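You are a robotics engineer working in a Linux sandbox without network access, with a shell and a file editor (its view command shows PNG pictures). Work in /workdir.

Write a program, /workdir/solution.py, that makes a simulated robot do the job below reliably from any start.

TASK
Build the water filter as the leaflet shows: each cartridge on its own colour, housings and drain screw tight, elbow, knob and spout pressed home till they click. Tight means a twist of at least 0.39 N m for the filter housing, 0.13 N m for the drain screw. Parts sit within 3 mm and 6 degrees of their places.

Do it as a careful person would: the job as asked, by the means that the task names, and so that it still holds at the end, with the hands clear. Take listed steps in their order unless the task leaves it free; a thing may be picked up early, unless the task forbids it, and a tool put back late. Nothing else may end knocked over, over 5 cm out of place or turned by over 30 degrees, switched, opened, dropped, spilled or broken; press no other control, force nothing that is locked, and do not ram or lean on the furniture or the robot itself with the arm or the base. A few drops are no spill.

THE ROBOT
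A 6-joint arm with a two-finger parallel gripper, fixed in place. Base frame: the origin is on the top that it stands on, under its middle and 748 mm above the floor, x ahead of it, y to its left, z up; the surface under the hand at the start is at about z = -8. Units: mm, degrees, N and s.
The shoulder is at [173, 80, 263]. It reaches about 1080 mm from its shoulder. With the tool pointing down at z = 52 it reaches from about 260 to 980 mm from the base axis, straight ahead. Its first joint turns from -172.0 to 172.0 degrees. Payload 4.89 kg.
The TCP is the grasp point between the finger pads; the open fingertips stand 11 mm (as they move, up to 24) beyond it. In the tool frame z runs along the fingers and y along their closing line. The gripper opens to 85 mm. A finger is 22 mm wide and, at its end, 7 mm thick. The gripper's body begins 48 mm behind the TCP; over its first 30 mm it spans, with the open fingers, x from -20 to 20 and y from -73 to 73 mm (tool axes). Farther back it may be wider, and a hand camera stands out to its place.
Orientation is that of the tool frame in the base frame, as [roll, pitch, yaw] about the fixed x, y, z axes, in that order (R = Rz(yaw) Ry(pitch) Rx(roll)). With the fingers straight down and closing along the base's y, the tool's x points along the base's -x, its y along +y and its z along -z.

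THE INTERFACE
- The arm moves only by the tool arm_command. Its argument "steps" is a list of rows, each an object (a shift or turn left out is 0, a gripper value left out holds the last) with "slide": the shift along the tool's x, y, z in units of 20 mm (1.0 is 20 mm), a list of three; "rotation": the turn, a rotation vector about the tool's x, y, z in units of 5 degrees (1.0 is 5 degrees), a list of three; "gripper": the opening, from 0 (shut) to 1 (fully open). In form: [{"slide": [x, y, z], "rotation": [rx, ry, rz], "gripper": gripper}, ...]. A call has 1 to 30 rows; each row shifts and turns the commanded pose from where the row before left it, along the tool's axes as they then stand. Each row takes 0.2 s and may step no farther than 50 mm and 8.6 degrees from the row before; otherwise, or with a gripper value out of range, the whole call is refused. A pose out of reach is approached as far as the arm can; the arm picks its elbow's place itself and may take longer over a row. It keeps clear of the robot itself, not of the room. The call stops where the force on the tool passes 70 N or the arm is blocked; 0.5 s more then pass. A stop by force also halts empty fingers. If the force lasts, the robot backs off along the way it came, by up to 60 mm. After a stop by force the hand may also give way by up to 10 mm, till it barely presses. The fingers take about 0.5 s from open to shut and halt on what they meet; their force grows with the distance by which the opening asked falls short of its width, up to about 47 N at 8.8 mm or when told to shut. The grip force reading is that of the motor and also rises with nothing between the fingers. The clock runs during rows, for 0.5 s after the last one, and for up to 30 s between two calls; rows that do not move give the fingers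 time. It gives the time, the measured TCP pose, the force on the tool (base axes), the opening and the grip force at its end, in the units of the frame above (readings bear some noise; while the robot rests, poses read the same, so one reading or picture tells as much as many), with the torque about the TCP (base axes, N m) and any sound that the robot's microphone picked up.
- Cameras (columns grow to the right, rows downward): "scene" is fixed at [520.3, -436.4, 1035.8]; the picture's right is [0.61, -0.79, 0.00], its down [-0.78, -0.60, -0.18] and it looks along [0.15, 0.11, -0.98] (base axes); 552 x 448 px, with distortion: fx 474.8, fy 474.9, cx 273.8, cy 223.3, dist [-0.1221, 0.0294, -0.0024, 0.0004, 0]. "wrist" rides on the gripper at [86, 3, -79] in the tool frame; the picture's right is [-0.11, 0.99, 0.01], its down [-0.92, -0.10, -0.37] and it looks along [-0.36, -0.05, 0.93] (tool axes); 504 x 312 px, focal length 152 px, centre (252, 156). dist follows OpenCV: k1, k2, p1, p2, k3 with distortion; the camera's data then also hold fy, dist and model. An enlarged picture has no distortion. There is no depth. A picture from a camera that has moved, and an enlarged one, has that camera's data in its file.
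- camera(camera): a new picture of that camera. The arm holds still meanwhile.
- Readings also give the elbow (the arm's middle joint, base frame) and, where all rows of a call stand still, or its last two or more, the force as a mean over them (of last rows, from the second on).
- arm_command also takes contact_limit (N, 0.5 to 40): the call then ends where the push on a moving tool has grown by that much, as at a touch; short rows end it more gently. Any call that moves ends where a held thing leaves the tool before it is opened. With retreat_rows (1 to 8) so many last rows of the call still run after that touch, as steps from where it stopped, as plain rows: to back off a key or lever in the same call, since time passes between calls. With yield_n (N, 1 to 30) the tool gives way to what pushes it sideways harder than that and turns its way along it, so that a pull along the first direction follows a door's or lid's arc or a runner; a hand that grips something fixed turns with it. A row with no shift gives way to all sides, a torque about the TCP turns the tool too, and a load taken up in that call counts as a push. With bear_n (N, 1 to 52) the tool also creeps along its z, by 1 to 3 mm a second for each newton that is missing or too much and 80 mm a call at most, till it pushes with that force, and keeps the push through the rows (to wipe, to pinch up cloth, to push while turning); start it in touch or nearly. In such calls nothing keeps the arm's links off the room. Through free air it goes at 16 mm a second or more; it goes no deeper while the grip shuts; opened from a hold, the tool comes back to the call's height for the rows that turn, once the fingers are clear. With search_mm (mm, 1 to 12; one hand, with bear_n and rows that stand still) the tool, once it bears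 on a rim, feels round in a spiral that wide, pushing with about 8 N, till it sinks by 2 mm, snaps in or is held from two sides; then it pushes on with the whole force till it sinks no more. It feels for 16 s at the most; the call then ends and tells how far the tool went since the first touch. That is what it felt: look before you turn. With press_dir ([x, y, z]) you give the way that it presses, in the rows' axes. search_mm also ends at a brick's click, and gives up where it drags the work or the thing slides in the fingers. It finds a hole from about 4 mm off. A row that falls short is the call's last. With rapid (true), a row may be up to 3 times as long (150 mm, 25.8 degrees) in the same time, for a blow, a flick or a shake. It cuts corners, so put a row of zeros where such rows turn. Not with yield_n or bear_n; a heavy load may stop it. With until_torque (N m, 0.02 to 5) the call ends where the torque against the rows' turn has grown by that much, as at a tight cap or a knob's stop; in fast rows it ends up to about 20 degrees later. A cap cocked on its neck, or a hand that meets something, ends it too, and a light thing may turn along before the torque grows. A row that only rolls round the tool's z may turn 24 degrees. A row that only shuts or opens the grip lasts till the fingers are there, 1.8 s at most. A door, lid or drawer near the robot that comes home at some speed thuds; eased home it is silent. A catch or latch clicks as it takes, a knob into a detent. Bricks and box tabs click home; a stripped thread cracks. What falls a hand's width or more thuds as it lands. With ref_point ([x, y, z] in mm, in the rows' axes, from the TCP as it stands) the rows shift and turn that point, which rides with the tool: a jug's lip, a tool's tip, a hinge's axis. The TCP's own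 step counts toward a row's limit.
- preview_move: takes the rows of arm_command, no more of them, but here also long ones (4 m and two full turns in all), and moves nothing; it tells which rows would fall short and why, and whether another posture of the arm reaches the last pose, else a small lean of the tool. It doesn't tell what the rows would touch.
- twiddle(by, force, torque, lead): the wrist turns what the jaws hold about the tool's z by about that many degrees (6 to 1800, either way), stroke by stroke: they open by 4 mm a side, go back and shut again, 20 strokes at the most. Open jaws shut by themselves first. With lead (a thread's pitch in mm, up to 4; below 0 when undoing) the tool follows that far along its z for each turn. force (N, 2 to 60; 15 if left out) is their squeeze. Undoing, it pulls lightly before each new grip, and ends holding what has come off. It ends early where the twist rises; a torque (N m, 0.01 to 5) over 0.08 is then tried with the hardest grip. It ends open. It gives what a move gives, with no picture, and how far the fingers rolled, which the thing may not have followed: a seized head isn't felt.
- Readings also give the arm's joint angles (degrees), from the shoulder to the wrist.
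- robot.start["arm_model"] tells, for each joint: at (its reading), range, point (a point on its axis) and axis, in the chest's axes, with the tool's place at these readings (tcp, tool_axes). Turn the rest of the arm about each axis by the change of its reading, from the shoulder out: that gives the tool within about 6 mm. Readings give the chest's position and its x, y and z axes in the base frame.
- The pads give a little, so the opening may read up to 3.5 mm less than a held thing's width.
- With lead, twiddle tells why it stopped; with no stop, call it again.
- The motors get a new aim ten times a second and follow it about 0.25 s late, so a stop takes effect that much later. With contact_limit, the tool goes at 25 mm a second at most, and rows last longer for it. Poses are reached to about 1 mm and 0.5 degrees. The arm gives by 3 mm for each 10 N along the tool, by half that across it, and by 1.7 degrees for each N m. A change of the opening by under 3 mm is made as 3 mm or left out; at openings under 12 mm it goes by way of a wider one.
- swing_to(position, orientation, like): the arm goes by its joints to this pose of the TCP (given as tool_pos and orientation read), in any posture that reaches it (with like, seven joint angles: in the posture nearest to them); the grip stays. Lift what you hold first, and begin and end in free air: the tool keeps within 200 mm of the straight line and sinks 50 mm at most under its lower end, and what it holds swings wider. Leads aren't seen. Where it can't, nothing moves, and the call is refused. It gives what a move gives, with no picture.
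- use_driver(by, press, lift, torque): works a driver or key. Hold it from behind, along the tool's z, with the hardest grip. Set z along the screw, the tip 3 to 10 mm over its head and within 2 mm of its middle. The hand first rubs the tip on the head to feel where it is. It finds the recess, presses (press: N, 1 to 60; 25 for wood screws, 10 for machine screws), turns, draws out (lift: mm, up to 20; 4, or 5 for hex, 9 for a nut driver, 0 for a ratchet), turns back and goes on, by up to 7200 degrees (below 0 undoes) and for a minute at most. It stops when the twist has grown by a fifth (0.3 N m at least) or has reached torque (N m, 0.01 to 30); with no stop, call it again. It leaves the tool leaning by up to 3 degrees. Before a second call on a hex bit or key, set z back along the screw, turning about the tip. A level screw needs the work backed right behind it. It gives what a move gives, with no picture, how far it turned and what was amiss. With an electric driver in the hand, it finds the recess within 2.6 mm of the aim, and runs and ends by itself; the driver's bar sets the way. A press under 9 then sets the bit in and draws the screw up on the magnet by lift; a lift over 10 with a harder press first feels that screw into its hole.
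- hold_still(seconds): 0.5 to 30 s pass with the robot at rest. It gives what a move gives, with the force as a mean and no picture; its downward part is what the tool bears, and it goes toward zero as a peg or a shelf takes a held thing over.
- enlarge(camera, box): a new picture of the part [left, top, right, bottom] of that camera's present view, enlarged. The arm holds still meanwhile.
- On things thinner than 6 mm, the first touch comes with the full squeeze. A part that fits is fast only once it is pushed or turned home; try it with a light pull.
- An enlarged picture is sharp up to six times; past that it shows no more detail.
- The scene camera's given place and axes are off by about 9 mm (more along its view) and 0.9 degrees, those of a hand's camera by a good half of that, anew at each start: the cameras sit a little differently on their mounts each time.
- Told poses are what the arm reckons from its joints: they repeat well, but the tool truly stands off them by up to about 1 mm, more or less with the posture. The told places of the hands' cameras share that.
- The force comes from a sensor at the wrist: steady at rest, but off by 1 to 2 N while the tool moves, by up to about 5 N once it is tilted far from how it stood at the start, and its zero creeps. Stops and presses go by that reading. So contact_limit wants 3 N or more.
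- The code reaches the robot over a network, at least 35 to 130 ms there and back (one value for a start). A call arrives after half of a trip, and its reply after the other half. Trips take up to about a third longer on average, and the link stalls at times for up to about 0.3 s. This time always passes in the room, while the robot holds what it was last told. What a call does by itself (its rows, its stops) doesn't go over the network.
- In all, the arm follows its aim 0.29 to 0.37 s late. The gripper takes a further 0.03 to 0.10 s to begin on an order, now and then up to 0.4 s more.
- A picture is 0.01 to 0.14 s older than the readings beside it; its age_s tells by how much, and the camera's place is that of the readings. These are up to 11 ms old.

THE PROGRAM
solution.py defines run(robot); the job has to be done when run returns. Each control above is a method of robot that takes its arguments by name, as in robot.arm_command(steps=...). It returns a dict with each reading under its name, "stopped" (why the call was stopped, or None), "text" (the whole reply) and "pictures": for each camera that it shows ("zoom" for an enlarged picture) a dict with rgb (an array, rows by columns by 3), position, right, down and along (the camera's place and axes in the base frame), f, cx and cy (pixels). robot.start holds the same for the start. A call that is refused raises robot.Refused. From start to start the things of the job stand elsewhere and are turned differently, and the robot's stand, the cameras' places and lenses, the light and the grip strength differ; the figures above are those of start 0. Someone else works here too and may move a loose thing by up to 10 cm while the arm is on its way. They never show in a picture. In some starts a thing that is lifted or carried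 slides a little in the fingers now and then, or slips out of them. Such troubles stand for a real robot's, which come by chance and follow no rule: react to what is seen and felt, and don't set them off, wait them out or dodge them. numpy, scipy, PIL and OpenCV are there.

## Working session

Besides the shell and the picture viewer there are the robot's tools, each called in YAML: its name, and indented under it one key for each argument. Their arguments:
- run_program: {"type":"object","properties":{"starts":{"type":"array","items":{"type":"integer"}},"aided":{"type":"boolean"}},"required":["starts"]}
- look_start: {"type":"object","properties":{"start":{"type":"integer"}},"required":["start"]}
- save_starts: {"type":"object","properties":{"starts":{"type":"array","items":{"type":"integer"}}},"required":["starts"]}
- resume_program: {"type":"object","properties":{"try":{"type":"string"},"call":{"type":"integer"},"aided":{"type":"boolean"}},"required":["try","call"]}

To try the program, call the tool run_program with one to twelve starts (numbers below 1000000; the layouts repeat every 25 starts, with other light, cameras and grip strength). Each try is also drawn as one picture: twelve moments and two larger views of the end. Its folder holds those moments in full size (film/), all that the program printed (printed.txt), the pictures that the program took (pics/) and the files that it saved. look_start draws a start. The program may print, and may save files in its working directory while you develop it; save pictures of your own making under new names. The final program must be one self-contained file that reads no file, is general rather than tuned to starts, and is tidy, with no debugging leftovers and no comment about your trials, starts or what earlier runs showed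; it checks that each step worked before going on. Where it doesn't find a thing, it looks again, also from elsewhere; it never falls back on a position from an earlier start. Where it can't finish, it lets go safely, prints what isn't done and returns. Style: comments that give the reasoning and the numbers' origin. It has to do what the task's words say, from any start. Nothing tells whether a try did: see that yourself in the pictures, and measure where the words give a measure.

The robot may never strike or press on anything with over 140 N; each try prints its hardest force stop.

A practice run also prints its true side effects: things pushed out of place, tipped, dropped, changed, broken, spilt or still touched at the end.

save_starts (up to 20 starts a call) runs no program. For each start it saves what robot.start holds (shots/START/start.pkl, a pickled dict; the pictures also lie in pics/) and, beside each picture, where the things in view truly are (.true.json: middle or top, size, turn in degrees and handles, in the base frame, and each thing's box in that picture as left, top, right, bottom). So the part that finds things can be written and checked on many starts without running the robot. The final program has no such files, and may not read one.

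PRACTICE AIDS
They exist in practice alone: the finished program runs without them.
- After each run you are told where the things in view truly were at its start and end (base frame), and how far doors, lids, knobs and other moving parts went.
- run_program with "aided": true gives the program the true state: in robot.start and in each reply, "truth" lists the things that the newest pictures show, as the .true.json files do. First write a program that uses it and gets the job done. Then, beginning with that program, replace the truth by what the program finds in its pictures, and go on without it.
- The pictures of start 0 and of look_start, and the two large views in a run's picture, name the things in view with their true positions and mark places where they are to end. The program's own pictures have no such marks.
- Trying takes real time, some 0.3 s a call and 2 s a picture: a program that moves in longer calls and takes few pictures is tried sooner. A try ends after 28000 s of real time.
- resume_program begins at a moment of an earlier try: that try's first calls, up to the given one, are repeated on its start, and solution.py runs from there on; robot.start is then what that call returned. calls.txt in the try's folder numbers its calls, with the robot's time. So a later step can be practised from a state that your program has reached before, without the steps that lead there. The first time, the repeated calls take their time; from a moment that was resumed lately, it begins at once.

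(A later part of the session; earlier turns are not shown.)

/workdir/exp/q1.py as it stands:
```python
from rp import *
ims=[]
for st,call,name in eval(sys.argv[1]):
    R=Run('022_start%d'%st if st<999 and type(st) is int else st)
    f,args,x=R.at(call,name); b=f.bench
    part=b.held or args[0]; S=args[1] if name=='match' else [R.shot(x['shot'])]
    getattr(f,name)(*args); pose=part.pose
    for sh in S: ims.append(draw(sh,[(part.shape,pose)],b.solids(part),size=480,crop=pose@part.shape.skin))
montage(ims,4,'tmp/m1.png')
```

```bash
cd /workdir && cp -r src tmp/src_024 && sed -n '/PART 5 /,/PART 9 /p' runs/024_start211/notes.txt | cut -c1-180 | grep -v "guide\|sits"
```

```text
210 #152 PART 5 core tube -76.0
210 #152   plan az 150 tilt -30 -> az 165 tilt -30 cost 3 5 [ 720.5 -115.3   26.8]
214 #154   match core tube 1 0.66 [0.6 0.7 0.1] 0.1 TRUE[-0.1 -2.1 -0. ] tilt 0
221 #158   gripped 14.8 14.7 [0.4 0.6 0.2] 62.5
221 #159   rival 0.53 0.72 [ 2.1 -1.2 -0.1]
221 #159   match core tube 1 0.72 [ 3.8 -1.7  0.5] 0.6 TRUE[-4.  -0.4 -0.5] tilt 0
229 #162   in hand 0.63 0.84 aside 1.9 [ 1.3 -0.3 -0.6] [0.1 0.8 0.2] TRUE[-3.7 -1.  -0.5] tilt 1 TRUE[-2.2 -1.1 -0.3] tilt 1
229 #164   base 0.75 [-0.1 -0.6 -0. ] 0.01 [ 754.4 -205.4   -5.2]
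233 #168   over [ 0.5  0.3 16. ] -1.1
235 #169   down [0.8 0.  0.5] [ 0.9  0.5 -0.4] stopped in row 11: the force on the tool
239 #172   match core tube 1 0.61 [0.4 0.5 0.4] 0.3 TRUE[-0.3 -1.2 -0.4] tilt 0
239 #172   proud 0.4
239 #172 PART 6 orange cartridge 76.0
239 #172   plan az 135 tilt 0 -> az 150 tilt 0 cost 1 2 [ 833.  -259.4   40.7]
244 #174   match orange cartridge 1 0.79 [ 0.5 -0.2  0.1] 0.4 TRUE[-0.7 -0.2 -0.8] tilt 0
250 #178   gripped 42.9 43.3 [-0.6 -0.3  0.7] 62.2
250 #179   match orange cartridge 1 0.77 [-0.1  0.1 -0. ] 0.3 TRUE[-0.6 -0.3 -0.8] tilt 0
257 #182   in hand 0.79 0.79 aside 0.6 [0.5 0.2 0.1] [-0.   0.1  0. ] TRUE[-1.5 -1.2 -0.4] tilt 1 TRUE[-1.1 -1.6 -0.3] tilt 1
257 #183   base 0.77 [0.5 0.3 0. ] 0.00 [ 754.6 -204.9   -5.2]
260 #187   over [ -0.3  -0.2 103.4] -1.1
269 #190   down [-0.8 -0.5 -0. ] [ 0.1 -0.3 -0.8] stopped in row 9: the force on the tool 
272 #193   match orange cartridge 1 0.88 [-1.3  0.1  1.1] 0.7 TRUE[ 0.  -2.  -1.8] tilt 0
272 #193   proud 1.1
272 #193 PART 7 black cartridge 0.0
272 #193   plan az 129 tilt 0 -> az 150 tilt 0 cost 1 2 [ 776.7 -187.2   40.7]
276 #195   match black cartridge 1 0.90 [0.  0.2 0.4] 0.1 TRUE[-0.4 -1.3 -1.2] tilt 0
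283 #199   gripped 43.3 43.3 [ 0.  -0.2  1. ] 62.0
283 #200   match black cartridge 1 0.79 [ 0.3 -0.4 -0.3] 0.8 TRUE[-0.7 -0.9 -0.9] tilt 0
289 #203   in hand 0.76 0.76 aside 0.3 [-0.   0.2 -0.1] [ 0.   0.  -0.1] TRUE[-0.4 -0.4 -0.2] tilt 1 TRUE[-0.6 -0.6 -0.3] tilt 1
289 #205   base 0.76 [ 0.2 -0.3  0. ] 0.11 [ 754.5 -205.2   -5.2]
292 #209   over [  0.1   0.2 103.7] -1.1
301 #212   down [-0.1  1.  -0.3] [-0.1  0.   1.2] stopped in row 9: the force on the tool 
304 #215   match black cartridge 1 0.72 [ 0.3  0.7 -0.6] 0.7 TRUE[-0.2 -1.4 -0.2] tilt 0
304 #215   proud -0.6
304 #215 PART 8 white cartridge -76.0
304 #215   plan az 157 tilt 0 -> az 165 tilt 0 cost 1 2 [ 720.2 -115.5   40.7]
309 #217   match white cartridge 1 0.73 [0.  0.  0.4] 0.3 TRUE[-0.4 -1.  -1.3] tilt 0
316 #221   gripped 43.7 43.3 [-0.1  0.1  1.2] 62.5
316 #222   match white cartridge 1 0.85 [-0.1 -0.1  0.3] 0.4 TRUE[-0.4 -1.9 -1.6] tilt 0
319 #224     STOP stopped in row 4: the held thing left the tool; the commanded pose is now the measured one
319 #224 PRINT white cartridge: it has slipped out of the jaws
322 #226   slow way out
328 #231   rival 0.21 0.32 [10.2  8.1  0.8]
328 #231   match white cartridge 2 0.32 [11.5  7.7 -0. ] 1.0 TRUE[  25.1   18.3 -130.2] tilt 36
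338 #238   candidate white cartridge 0.52 [914.5 -82.3  43.9] -0.7460435604788291
360 #242   match white cartridge 2 0.53 [ 0.4 -0.6  0. ] 1.7 TRUE[-1.9 -3.1  2.1] tilt 36
360 #242   plan az 228 tilt 0 -> az 150 tilt -41 cost 10 14 [ 720.2 -115.5   40.7]
363 #244   match white cartridge 1 0.63 [0.  0.1 0.2] 0.4 TRUE[-1.9 -3.1  1.9] tilt 36
370 #248   gripped 42.9 43.3 [ 0.3 -0.1  0.9] 62.4
370 #250   rival 0.41 0.67 [ 4.1 -5.7  0.4]
370 #250   match white cartridge 1 0.67 [ 3.9 -5.5  0.1] 1.2 TRUE[-4.8 -0.7  0.8] tilt 37
378 #255   in hand 0.30 0.67 aside 3.1 [-0.9 -0.1  3.6] [ 0.  -2.1 -0.3] TRUE[-0.2  3.4 -2.3] tilt 11 TRUE[-2.6  5.2 -0.3] tilt 11
378 #256   base 0.66 [ 0.  -0.1 -0. ] 0.22 [ 754.5 -205.    -5.2]
381 #260   over [  0.7  -0.1 103.7] -0.4
384 #262   down [ 0.3  1.4 84.2] [ 0.7  2.7 -1.1] stopped in row 4: the force on the tool 
388 #264   searched [ 0.3  1.4 84.2] [0.6 3.  0.9]
398 #274     wriggled [-1.5  2.6  0. ] [-1.2  2.8  1.4] [0.9 2.9 2.6]
400 #276   down [-2.1  4.7 78.6] [-0.1  3.8 -1.8] stopped in row 3: the force on the tool 
403 #278   searched [-2.1  4.7 78.6] [0.1 3.  0.7]
408 #280   down [-0.3  3.   6.6] [1.3 1.1 0.3] stopped in row 6: the force on the tool 
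412 #282   searched [-0.3  3.   6.6] [0.9 0.9 0.4]
419 #289     wriggled [3. 0. 0.] [ 1.2 -0.5  1.5] [-2.3 -0.3  3.4]
426 #294   in hand 0.60 0.68 aside 0.5 [ 0.5 -0.  -0.1] [-0.   0.   0.1] TRUE[-2.1  5.2 -0.3] tilt 9 TRUE[-1.7  5.  -0.1] tilt 9
426 #295   base 0.67 [-0.1  0.1 -0. ] 0.01 [ 754.5 -205.    -5.2]
430 #299   over [ -0.2   0.4 103.5] -0.5
438 #302   down [-0.5  0.1  2. ] [1.  1.3 0.7] stopped in row 8: the force on the tool 
440 #303   slow way out
444 #305   match white cartridge 1 0.88 [-1.3 -0.3  0.5] 1.1 TRUE[-0.2 -1.4 -1.2] tilt 0
444 #305   proud 0.5
444 #305 PART 9 housing 76.0
```

```bash
cd /workdir && sed -n '/PART 15 /,$p' runs/024_start218/notes.txt | cut -c1-180 | head -70; echo; sed -n '/PART 11 /,$p' runs/024_start219/notes.txt | cut -c1-180 | head -50; echo;  sed -n '/PART 2 /,$p' runs/024_start223/notes.txt | cut -c1-180 | head -30
```

```text
1211 #699 PART 15 spout 100.0
1211 #699   plan az 178 tilt -10 -> az 52 tilt -14 cost 3 10 [ 640.6 -207.6   31. ]
1217 #701   match spout 1 0.61 [-0.2 -0.  -0. ] 0.1 
1224 #705   gripped 9.4 9.3 [-1.1 -0.5  0.6] 76.5
1224 #706   match spout 1 0.67 [ 1.  -0.1 -0.6] 1.2 
1234 #712   in hand 0.19 0.47 aside 40.9 [20.   0.3 10.1] [-0.4 35.8  0.6]  
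1234 #713   base 0.13 [1.2 0.3 0. ] 0.50 [ 583.  -105.3   -1.4]
1238 #714   tight [ 644.6 -202.7  245. ]
1244 #720   base sought 0.52 [26.5 42.  -0. ] 16.57 [608.3 -63.6  -1.4]
1256 #725   in hand 0.35 0.46 aside 2.8 [-0.7  0.3  3.4] [-0.2 -2.3  0.4]  
1256 #726   base 0.45 [ 0.4 -0.6 -0. ] 0.92 [608.6 -64.2  -1.4]
1256 #727   guide 0.15 [-0.3 -0.2  0. ]
1256 #727 PRINT spout: held like this, it leaves the hand no room
1261 #730   slow way out
1265 #732   match spout 1 0.18 [-2.4  0.7 -1.5] 0.9 
1265 #733   base 0.34 [-0.3  0.2 -0. ] 0.66 [608.3 -63.9  -1.4]
1271 #738   match spout 2 0.17 [ 0.3 -0.5  1.2] 1.3 
1279 #745   candidate spout 0.47 [ 710.6 -213.2   15.5] -0.04068575850982974
1314 #750   match spout 2 0.56 [-0.2 -0.5 -1.3] 1.8 
1314 #750   sits [ 36.4  40.2 -86.4] lean 94.1 yaw -93.9
1314 #750   plan az 62 tilt 40 -> az 185 tilt -54 cost 25 35 [ 694.2 -144.5   31. ]
1318 #753   match spout 1 0.46 [ 0.   0.3 -0.1] 0.8 
1328 #757   gripped 9.4 9.3 [0.3 0.5 0.4] 77.1
1328 #759   match spout 1 0.47 [ 0. -1.  0.] 3.1 
1338 #764   in hand 0.50 0.44 aside 1.7 [-0.6 -0.4  0.5] [ 0.6 -0.7 -0.5]  
1338 #765   base 0.61 [ 0.1  1.1 -0. ] 0.85 [608.4 -62.9  -1.4]
1338 #766   guide 0.87 [ 0.  -0.2 -0. ]
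1341 #769   over [ 0.3 -0.3 12.3] 0.5
1343 #770   down [ 0.5  0.1 10.1] [0.9 1.  1. ] stopped in row 4: the force on the tool 
1353 #780     wriggled [-1.5  2.6  0. ] [-1.2  2.2 -0.3] [1.5 1.2 0.6]
1355 #782   down [-0.9  2.   0. ] [1.4 0.4 0.9] None
1359 #785   rival 0.36 0.55 [-9.3 -1.3 -1.1]
1359 #785   match spout 1 0.55 [-7.1 -3.1 -2.1] 1.8 
1359 #785   sits [ 5.6 -5.4 -2.1] lean 1.8 yaw 0.6
1359 #786   base 0.56 [-0.9 -1.3  0. ] 0.90 [607.5 -64.4  -1.4]
1366 #790   match spout 2 0.33 [-0.  -1.4 -1. ] 1.1 
1376 #798   candidate spout 0.43 [666.4 -42.5  34.1] -0.0001851467833200048
1399 #803   match spout 2 0.51 [ 0.2  2.1 -2.5] 2.2 
1399 #803   sits [-109.4  -63.5  -69.1] lean 91.8 yaw 151.1
1399 #803 PRINT spout: no way to grip it
1409 #810   match spout 2 0.35 [0.6 0.3 2.6] 0.8 
1418 #816   candidate spout 0.25 [617.4 -27.4  39. ] 0.2903820853800119
1453 #821   match spout 2 0.11 [-0.4  0.2  1.9] 0.7 
1453 #821   candidate spout 0.24 [710.3 -59.   44.8] -0.13560746313536867
1458 #826   match spout 2 0.19 [ 0.3  1.1 -0.6] 1.3 
1458 #826   candidate spout 0.23 [571.1  -8.1  34. ] -4.1035762664342706e-05
1465 #830   match spout 2 0.36 [ 2.  -1.2 -3.3] 2.2 
1465 #830   candidate spout 0.23 [531.1   6.9  33.6] -0.000394874111128149
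1472 #836   match spout 2 0.13 [ 0.1  1.1 -0.1] 0.4 
1492 #877   candidate spout 0.36 [575.2  -1.7  33.6] -0.0004945427468503839
1529 #883   match spout 2 0.32 [-0.   1.2  0.3] 1.4 
1529 #883   candidate spout 0.35 [537.6 -38.   34.1] -0.0006687123328529929
1565 #888   match spout 2 0.28 [ 0.1 -0.5 -0.6] 1.0 
1565 #888   candidate spout 0.29 [1062.7  -35.2   -7.9] 0.17060114777034643
1572 #893   match spout 2 0.13 [ 0.7 -0.4 -1. ] 1.0 
1572 #893   candidate spout 0.29 [958.  -30.3   4.6] 0.4857797454155713
1577 #897   match spout 2 0.20 [ 0.6  0.1 -1.1] 1.0 
1577 #897 PRINT spout: it is nowhere to be seen
1584 #902   match spout 2 0.26 [ 0.9 -0.4  1.5] 1.0 
1592 #909   candidate spout 0.24 [ 649.7 -180.8   36.7] -0.2791653456470573
1628 #915   match spout 2 0.14 [-0.8  0.8 -0.2] 0.4 
1628 #915   candidate spout 0.24 [547.8 -41.5  33.6] 0.00023048676208877738
1638 #919   rival 0.11 0.20 [14.3 -2.2 -3.9]
1638 #919   match spout 2 0.20 [12.4 -2.5 -0.7] 1.1 
1638 #919   candidate spout 0.22 [ 714.2 -101.8   43.7] -0.008409108551300396
1644 #924   match spout 2 0.12 [-1.   0.6  0.7] 1.6 
1659 #964   candidate spout 0.30 [613.1 -41.6  34.1] 0.00031231461795596044
1697 #970   match spout 2 0.25 [-1.  -0.4 -0.6] 0.7 
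1697 #970   candidate spout 0.28 [736.  -85.6  35.1] -0.026874801717009417
1703 #976   match spout 2 0.20 [-0.4  0.7 -2.5] 1.9 

643 #393 PART 11 housing -76.0
643 #393   plan az 46 tilt 60 -> az 150 tilt -30 cost 9 14 [ 567.6 -149.8   33.8]
653 #396   match housing 1 0.54 [-0.7 -0.1  0.2] 0.6 TRUE[-0.2  0.  -0.3] tilt 90
658 #400   gripped 0.0 35.4 [ 0.3 -2.9  1.3] 33.8
660 #401 PRINT housing: the jaws missed it
665 #410   match housing 2 0.58 [-0.4 -0.   1.1] 1.0 TRUE[ 0.2  0.1 -1.4] tilt 90
665 #410   sits [-275.8 -220.2  -72.1] lean 88.7 yaw 0.0
665 #410   plan az 45 tilt 60 -> az 150 tilt -29 cost 15 20 [ 567.6 -149.8   33.8]
667 #412   match housing 1 0.61 [-0. -0.  0.] 0.1 TRUE[ 0.2  0.1 -1.4] tilt 90
676 #416   gripped 0.0 35.4 [ 0.6 -2.8  1.2] 31.9
678 #417 PRINT housing: the jaws missed it
684 #426   match housing 2 0.60 [ 0.4  0.2 -0.5] 0.2 TRUE[-0.2 -0.1 -0.9] tilt 90
684 #426   sits [-275.6 -219.8  -72.6] lean 88.4 yaw 0.0
684 #426   plan az 45 tilt 60 -> az 150 tilt -28 cost 21 26 [ 567.6 -149.8   33.8]
685 #429   match housing 1 0.61 [-0.1 -0.1  0.1] 0.2 TRUE[-0.1 -0.1 -1. ] tilt 90
694 #433   gripped 0.0 35.4 [ 0.4 -2.9  1.2] 31.0
696 #434 PRINT housing: the jaws missed it
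701 #443   match housing 2 0.59 [-0.1 -0.   0.2] 0.1 TRUE[ 0.1 -0.  -1.2] tilt 90
701 #443   sits [-275.8 -220.   -72.3] lean 88.7 yaw 0.0
701 #443   plan az 45 tilt 30 -> az 135 tilt -59 cost 25 31 [ 567.6 -149.8   33.8]
703 #446   match housing 1 0.59 [ 0.1  0.  -0.1] 0.0 TRUE[ 0.  -0.1 -1.2] tilt 90
712 #450   gripped 0.0 35.4 [ 0.2 -2.9  1.4] 33.7
713 #451 PRINT housing: the jaws missed it
719 #460   match housing 2 0.57 [-0.1 -0.   0.1] 0.1 TRUE[ 0.1 -0.  -1.2] tilt 90
719 #460   sits [-275.8 -220.   -72.3] lean 88.8 yaw 0.0
719 #460   plan az 45 tilt 60 -> az 150 tilt -29 cost 27 32 [ 567.6 -149.8   33.8]
721 #463   match housing 1 0.58 [ 0.   0.1 -0. ] 0.1 TRUE[ 0.  -0.1 -1.2] tilt 90
726 #467   gripped 0.0 35.4 [ 0.  -2.6  1.1] 29.5
727 #468 PRINT housing: the jaws missed it
727 #468 PRINT Not done: housing, drain screw, elbow, knob, spout
728 #469 FINAL filter base [ 0.  0. 21.] turn 0 tilt 0
728 #469 FINAL seal ring [-76.7  23.2  28.5] turn -7 tilt 0
728 #469 FINAL sediment cartridge [-76.7  23.2  78.1] turn -159 tilt 0
728 #469 FINAL seal ring [ 0.1 23.2 28.5] turn -179 tilt 0
728 #469 FINAL core tube [ 0.1 23.2 73.5] turn 74 tilt 0
728 #469 FINAL carbon cartridge [-0.5 22.6 78.1] turn -19 tilt 0
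728 #469 FINAL seal ring [75.7 23.2 28.5] turn -176 tilt 0
728 #469 FINAL core tube [-76.1  23.9  73.5] turn 141 tilt 0
728 #469 FINAL resin cartridge [75.  22.6 78.1] turn 24 tilt 180
728 #469 FINAL filter housing [ 0.1 23.2 85.6] turn -121 tilt 0
728 #469 FINAL filter housing [75.7 23.2 85.6] turn 74 tilt 0
728 #469 FINAL filter base [ 0.  0. 21.] turn 0 tilt 0
728 #469 FINAL seal ring [-76.7  23.2  28.5] turn -7 tilt 0
728 #469 FINAL sediment cartridge [-76.7  23.2  78.1] turn -159 tilt 0
728 #469 FINAL seal ring [ 0.1 23.2 28.5] turn -179 tilt 0
728 #469 FINAL carbon cartridge [-0.5 22.6 78.1] turn -19 tilt 0
728 #469 FINAL seal ring [75.7 23.2 28.5] turn -176 tilt 0
728 #469 FINAL core tube [-76.1  23.9  73.5] turn 141 tilt 0
728 #469 FINAL resin cartridge [75.  22.6 78.1] turn 24 tilt 180
728 #469 FINAL filter housing [ 0.1 23.2 85.6] turn -121 tilt 0

140 #107 PART 2 seal ring -76.0
140 #107   plan az 135 tilt 0 -> az 165 tilt 0 cost 8 13 [642.3 -75.7  46.4]
145 #109   match seal ring 1 0.96 [0.1 0.1 0.2] 0.1 TRUE[-0.2 -0.8 -0. ] tilt 0
154 #113   gripped 5.6 6.1 [-1.  -0.3  0.5] 61.9
154 #114   match seal ring 1 0.94 [ 0.1 -0.1  0.2] 0.2 TRUE[-0.4 -0.6 -0.2] tilt 0
159 #116     HEARD thud
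159 #116     STOP stopped in row 14: the held thing left the tool; the commanded pose is now the measured one
159 #116 PRINT seal ring: it has slipped out of the jaws
163 #120   match seal ring 1 0.38 [ 1.1 -1.   1.3] 2.7 TRUE[ 71.5 -50.4  -1.1] tilt 0
163 #121   base 0.79 [0.  0.1 0. ] 0.03 [ 700.  -149.6   -4.2]
167 #125   match seal ring 2 0.39 [ 0.1 -0.7 -3.5] 2.0 TRUE[ 72.5 -50.7   3.7] tilt 0
176 #134   candidate seal ring 0.76 [ 715.1 -126.4   29.8] 0.9999997398811781
182 #138   match seal ring 2 0.88 [ 0.1 -0.  -1.8] 4.5 TRUE[-0.2 -0.5  2. ] tilt 0
182 #138   sits [ 88.8  -0.3 -21.1] lean 4.5 yaw 0.0
182 #138 PRINT seal ring: no way to grip it
204 #143   match seal ring 2 0.85 [-0.1 -0.   0.7] 2.3 TRUE[-0.1 -0.5  1.3] tilt 0
204 #143   sits [ 88.7  -0.4 -20.4] lean 2.3 yaw 0.0
204 #143 PRINT seal ring: no way to grip it
223 #148   match seal ring 2 0.82 [ 0.3 -0.9 -1.2] 2.7 TRUE[-0.4  0.4  2.5] tilt 0
223 #148   sits [ 89.5  -0.9 -21.6] lean 1.6 yaw 0.0
223 #148 PRINT seal ring: no way to grip it
243 #153   match seal ring 2 0.68 [-0.4  0.1  2.2] 6.1 TRUE[0.  0.2 0.3] tilt 0
243 #153   sits [ 89.1  -1.  -19.4] lean 4.6 yaw 0.0
243 #153 PRINT seal ring: no way to grip it
263 #158   match seal ring 2 0.84 [-0.1  0.5 -1.1] 2.3 TRUE[ 0.1 -0.3  1.4] tilt 0
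263 #158   sits [ 88.7  -0.7 -20.5] lean 4.0 yaw 0.0
263 #158 PRINT seal ring: no way to grip it
263 #158 PRINT Not done: seal ring, core tube, core tube, core tube, orange cartridge, black cartridge, white cartridge, housing, housing, housing, drain screw, elbow, knob, spout
280 #159 FINAL filter base [ 0.  0. 21.] turn 0 tilt 0
280 #159 FINAL seal ring [-0.3 22.6 28.6] turn 159 tilt 0
```

```bash
cd /workdir && export OMP_NUM_THREADS=1 OPENBLAS_NUM_THREADS=1 && rm -f tmp/m1.png && sed -i "s/R=Run('022_start%d'%st if st<999 and type(st) is int else st)/R=Run('%s_start%d'%(sys.argv[2],st))/; s/getattr(f,name)(\*args); pose=part.pose/old=part.pose if name=='match' else f.arm.pose@b.hold; getattr(f,name)(*args); pose=part.pose/; s/\[(part.shape,pose)\]/[(part.shape,pose),(part.shape,old)]/" exp/q1.py && python3 exp/q1.py "[(211,242,'match'),(211,244,'match'),(211,250,'match'),(211,253,'sight_hold'),(211,293,'sight_hold'),(218,706,'match'),(218,709,'sight_hold'),(218,723,'sight_hold'),(218,763,'sight_hold'),(218,785,'match')]" 024
```

```text
  match white cartridge 2 0.53 [ 0.4 -0.6  0. ] 1.7 
  match white cartridge 1 0.63 [0.  0.1 0.2] 0.4 
  rival 0.41 0.67 [ 4.1 -5.7  0.4]
  match white cartridge 1 0.67 [ 3.9 -5.5  0.1] 1.2 
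  in hand 0.30 0.67 aside 3.1 [-0.9 -0.1  3.6] [ 0.  -2.1 -0.3]  
  in hand 0.60 0.68 aside 0.5 [ 0.5 -0.  -0.1] [-0.   0.   0.1]  
  match spout 1 0.67 [ 1.  -0.1 -0.6] 1.2 
  in hand 0.19 0.47 aside 40.9 [20.   0.3 10.1] [-0.4 35.8  0.6]  
  in hand 0.35 0.46 aside 2.8 [-0.7  0.3  3.4] [-0.2 -2.3  0.4]  
  in hand 0.50 0.44 aside 1.7 [-0.6 -0.4  0.5] [ 0.6 -0.7 -0.5]  
  rival 0.36 0.55 [-9.3 -1.3 -1.1]
  match spout 1 0.55 [-7.1 -3.1 -2.1] 1.8 
```

View /workdir/tmp/m1.png

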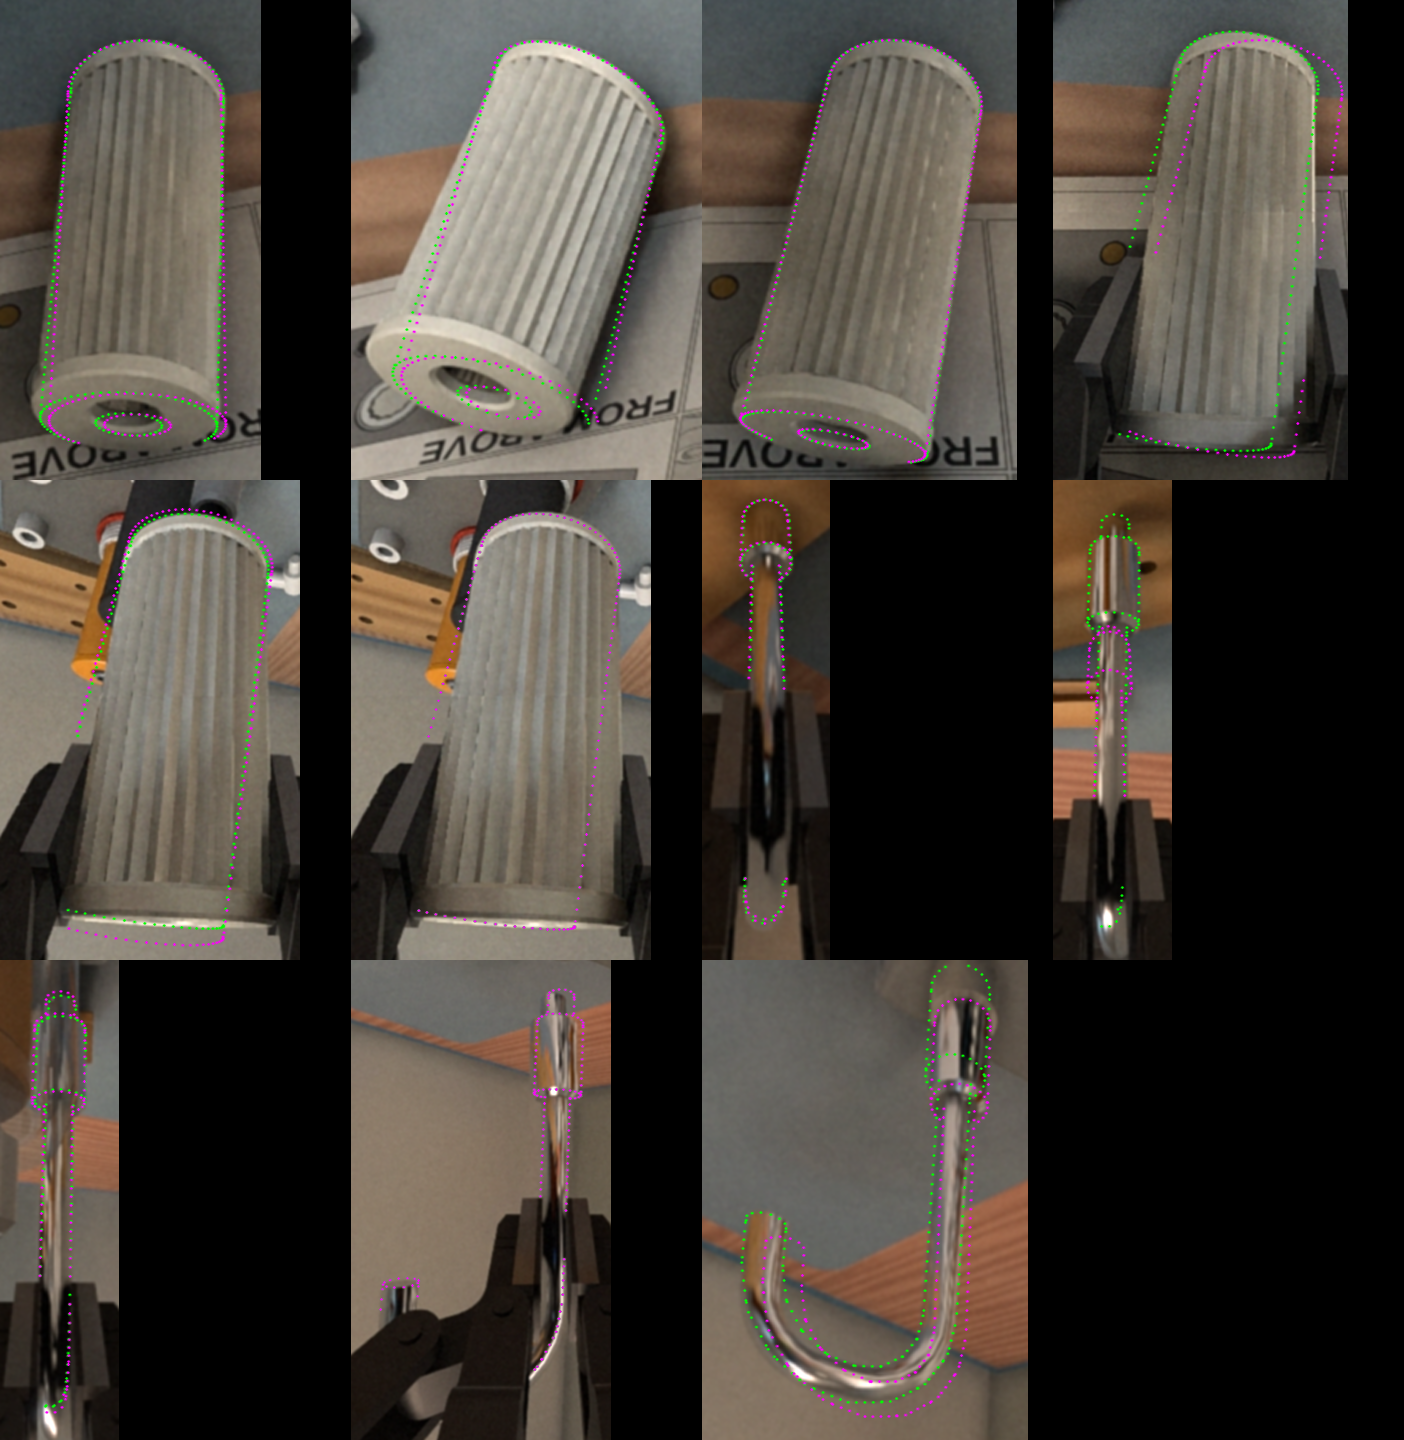

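```bash
cd /workdir && ls && wc -l src/*.py
```

```text
build.py
ed.py
exp
last.sh
montage.py
pics
runs
shots
sol.py
solution.py
src
start0
tmp
   254 src/a_geometry.py
   202 src/b_arm.py
    97 src/c_parts.py
   378 src/d_vision.py
   206 src/e_search.py
   189 src/f_bench.py
   311 src/g_plan.py
   213 src/h_scout.py
   432 src/i_job.py
  2282 total
```

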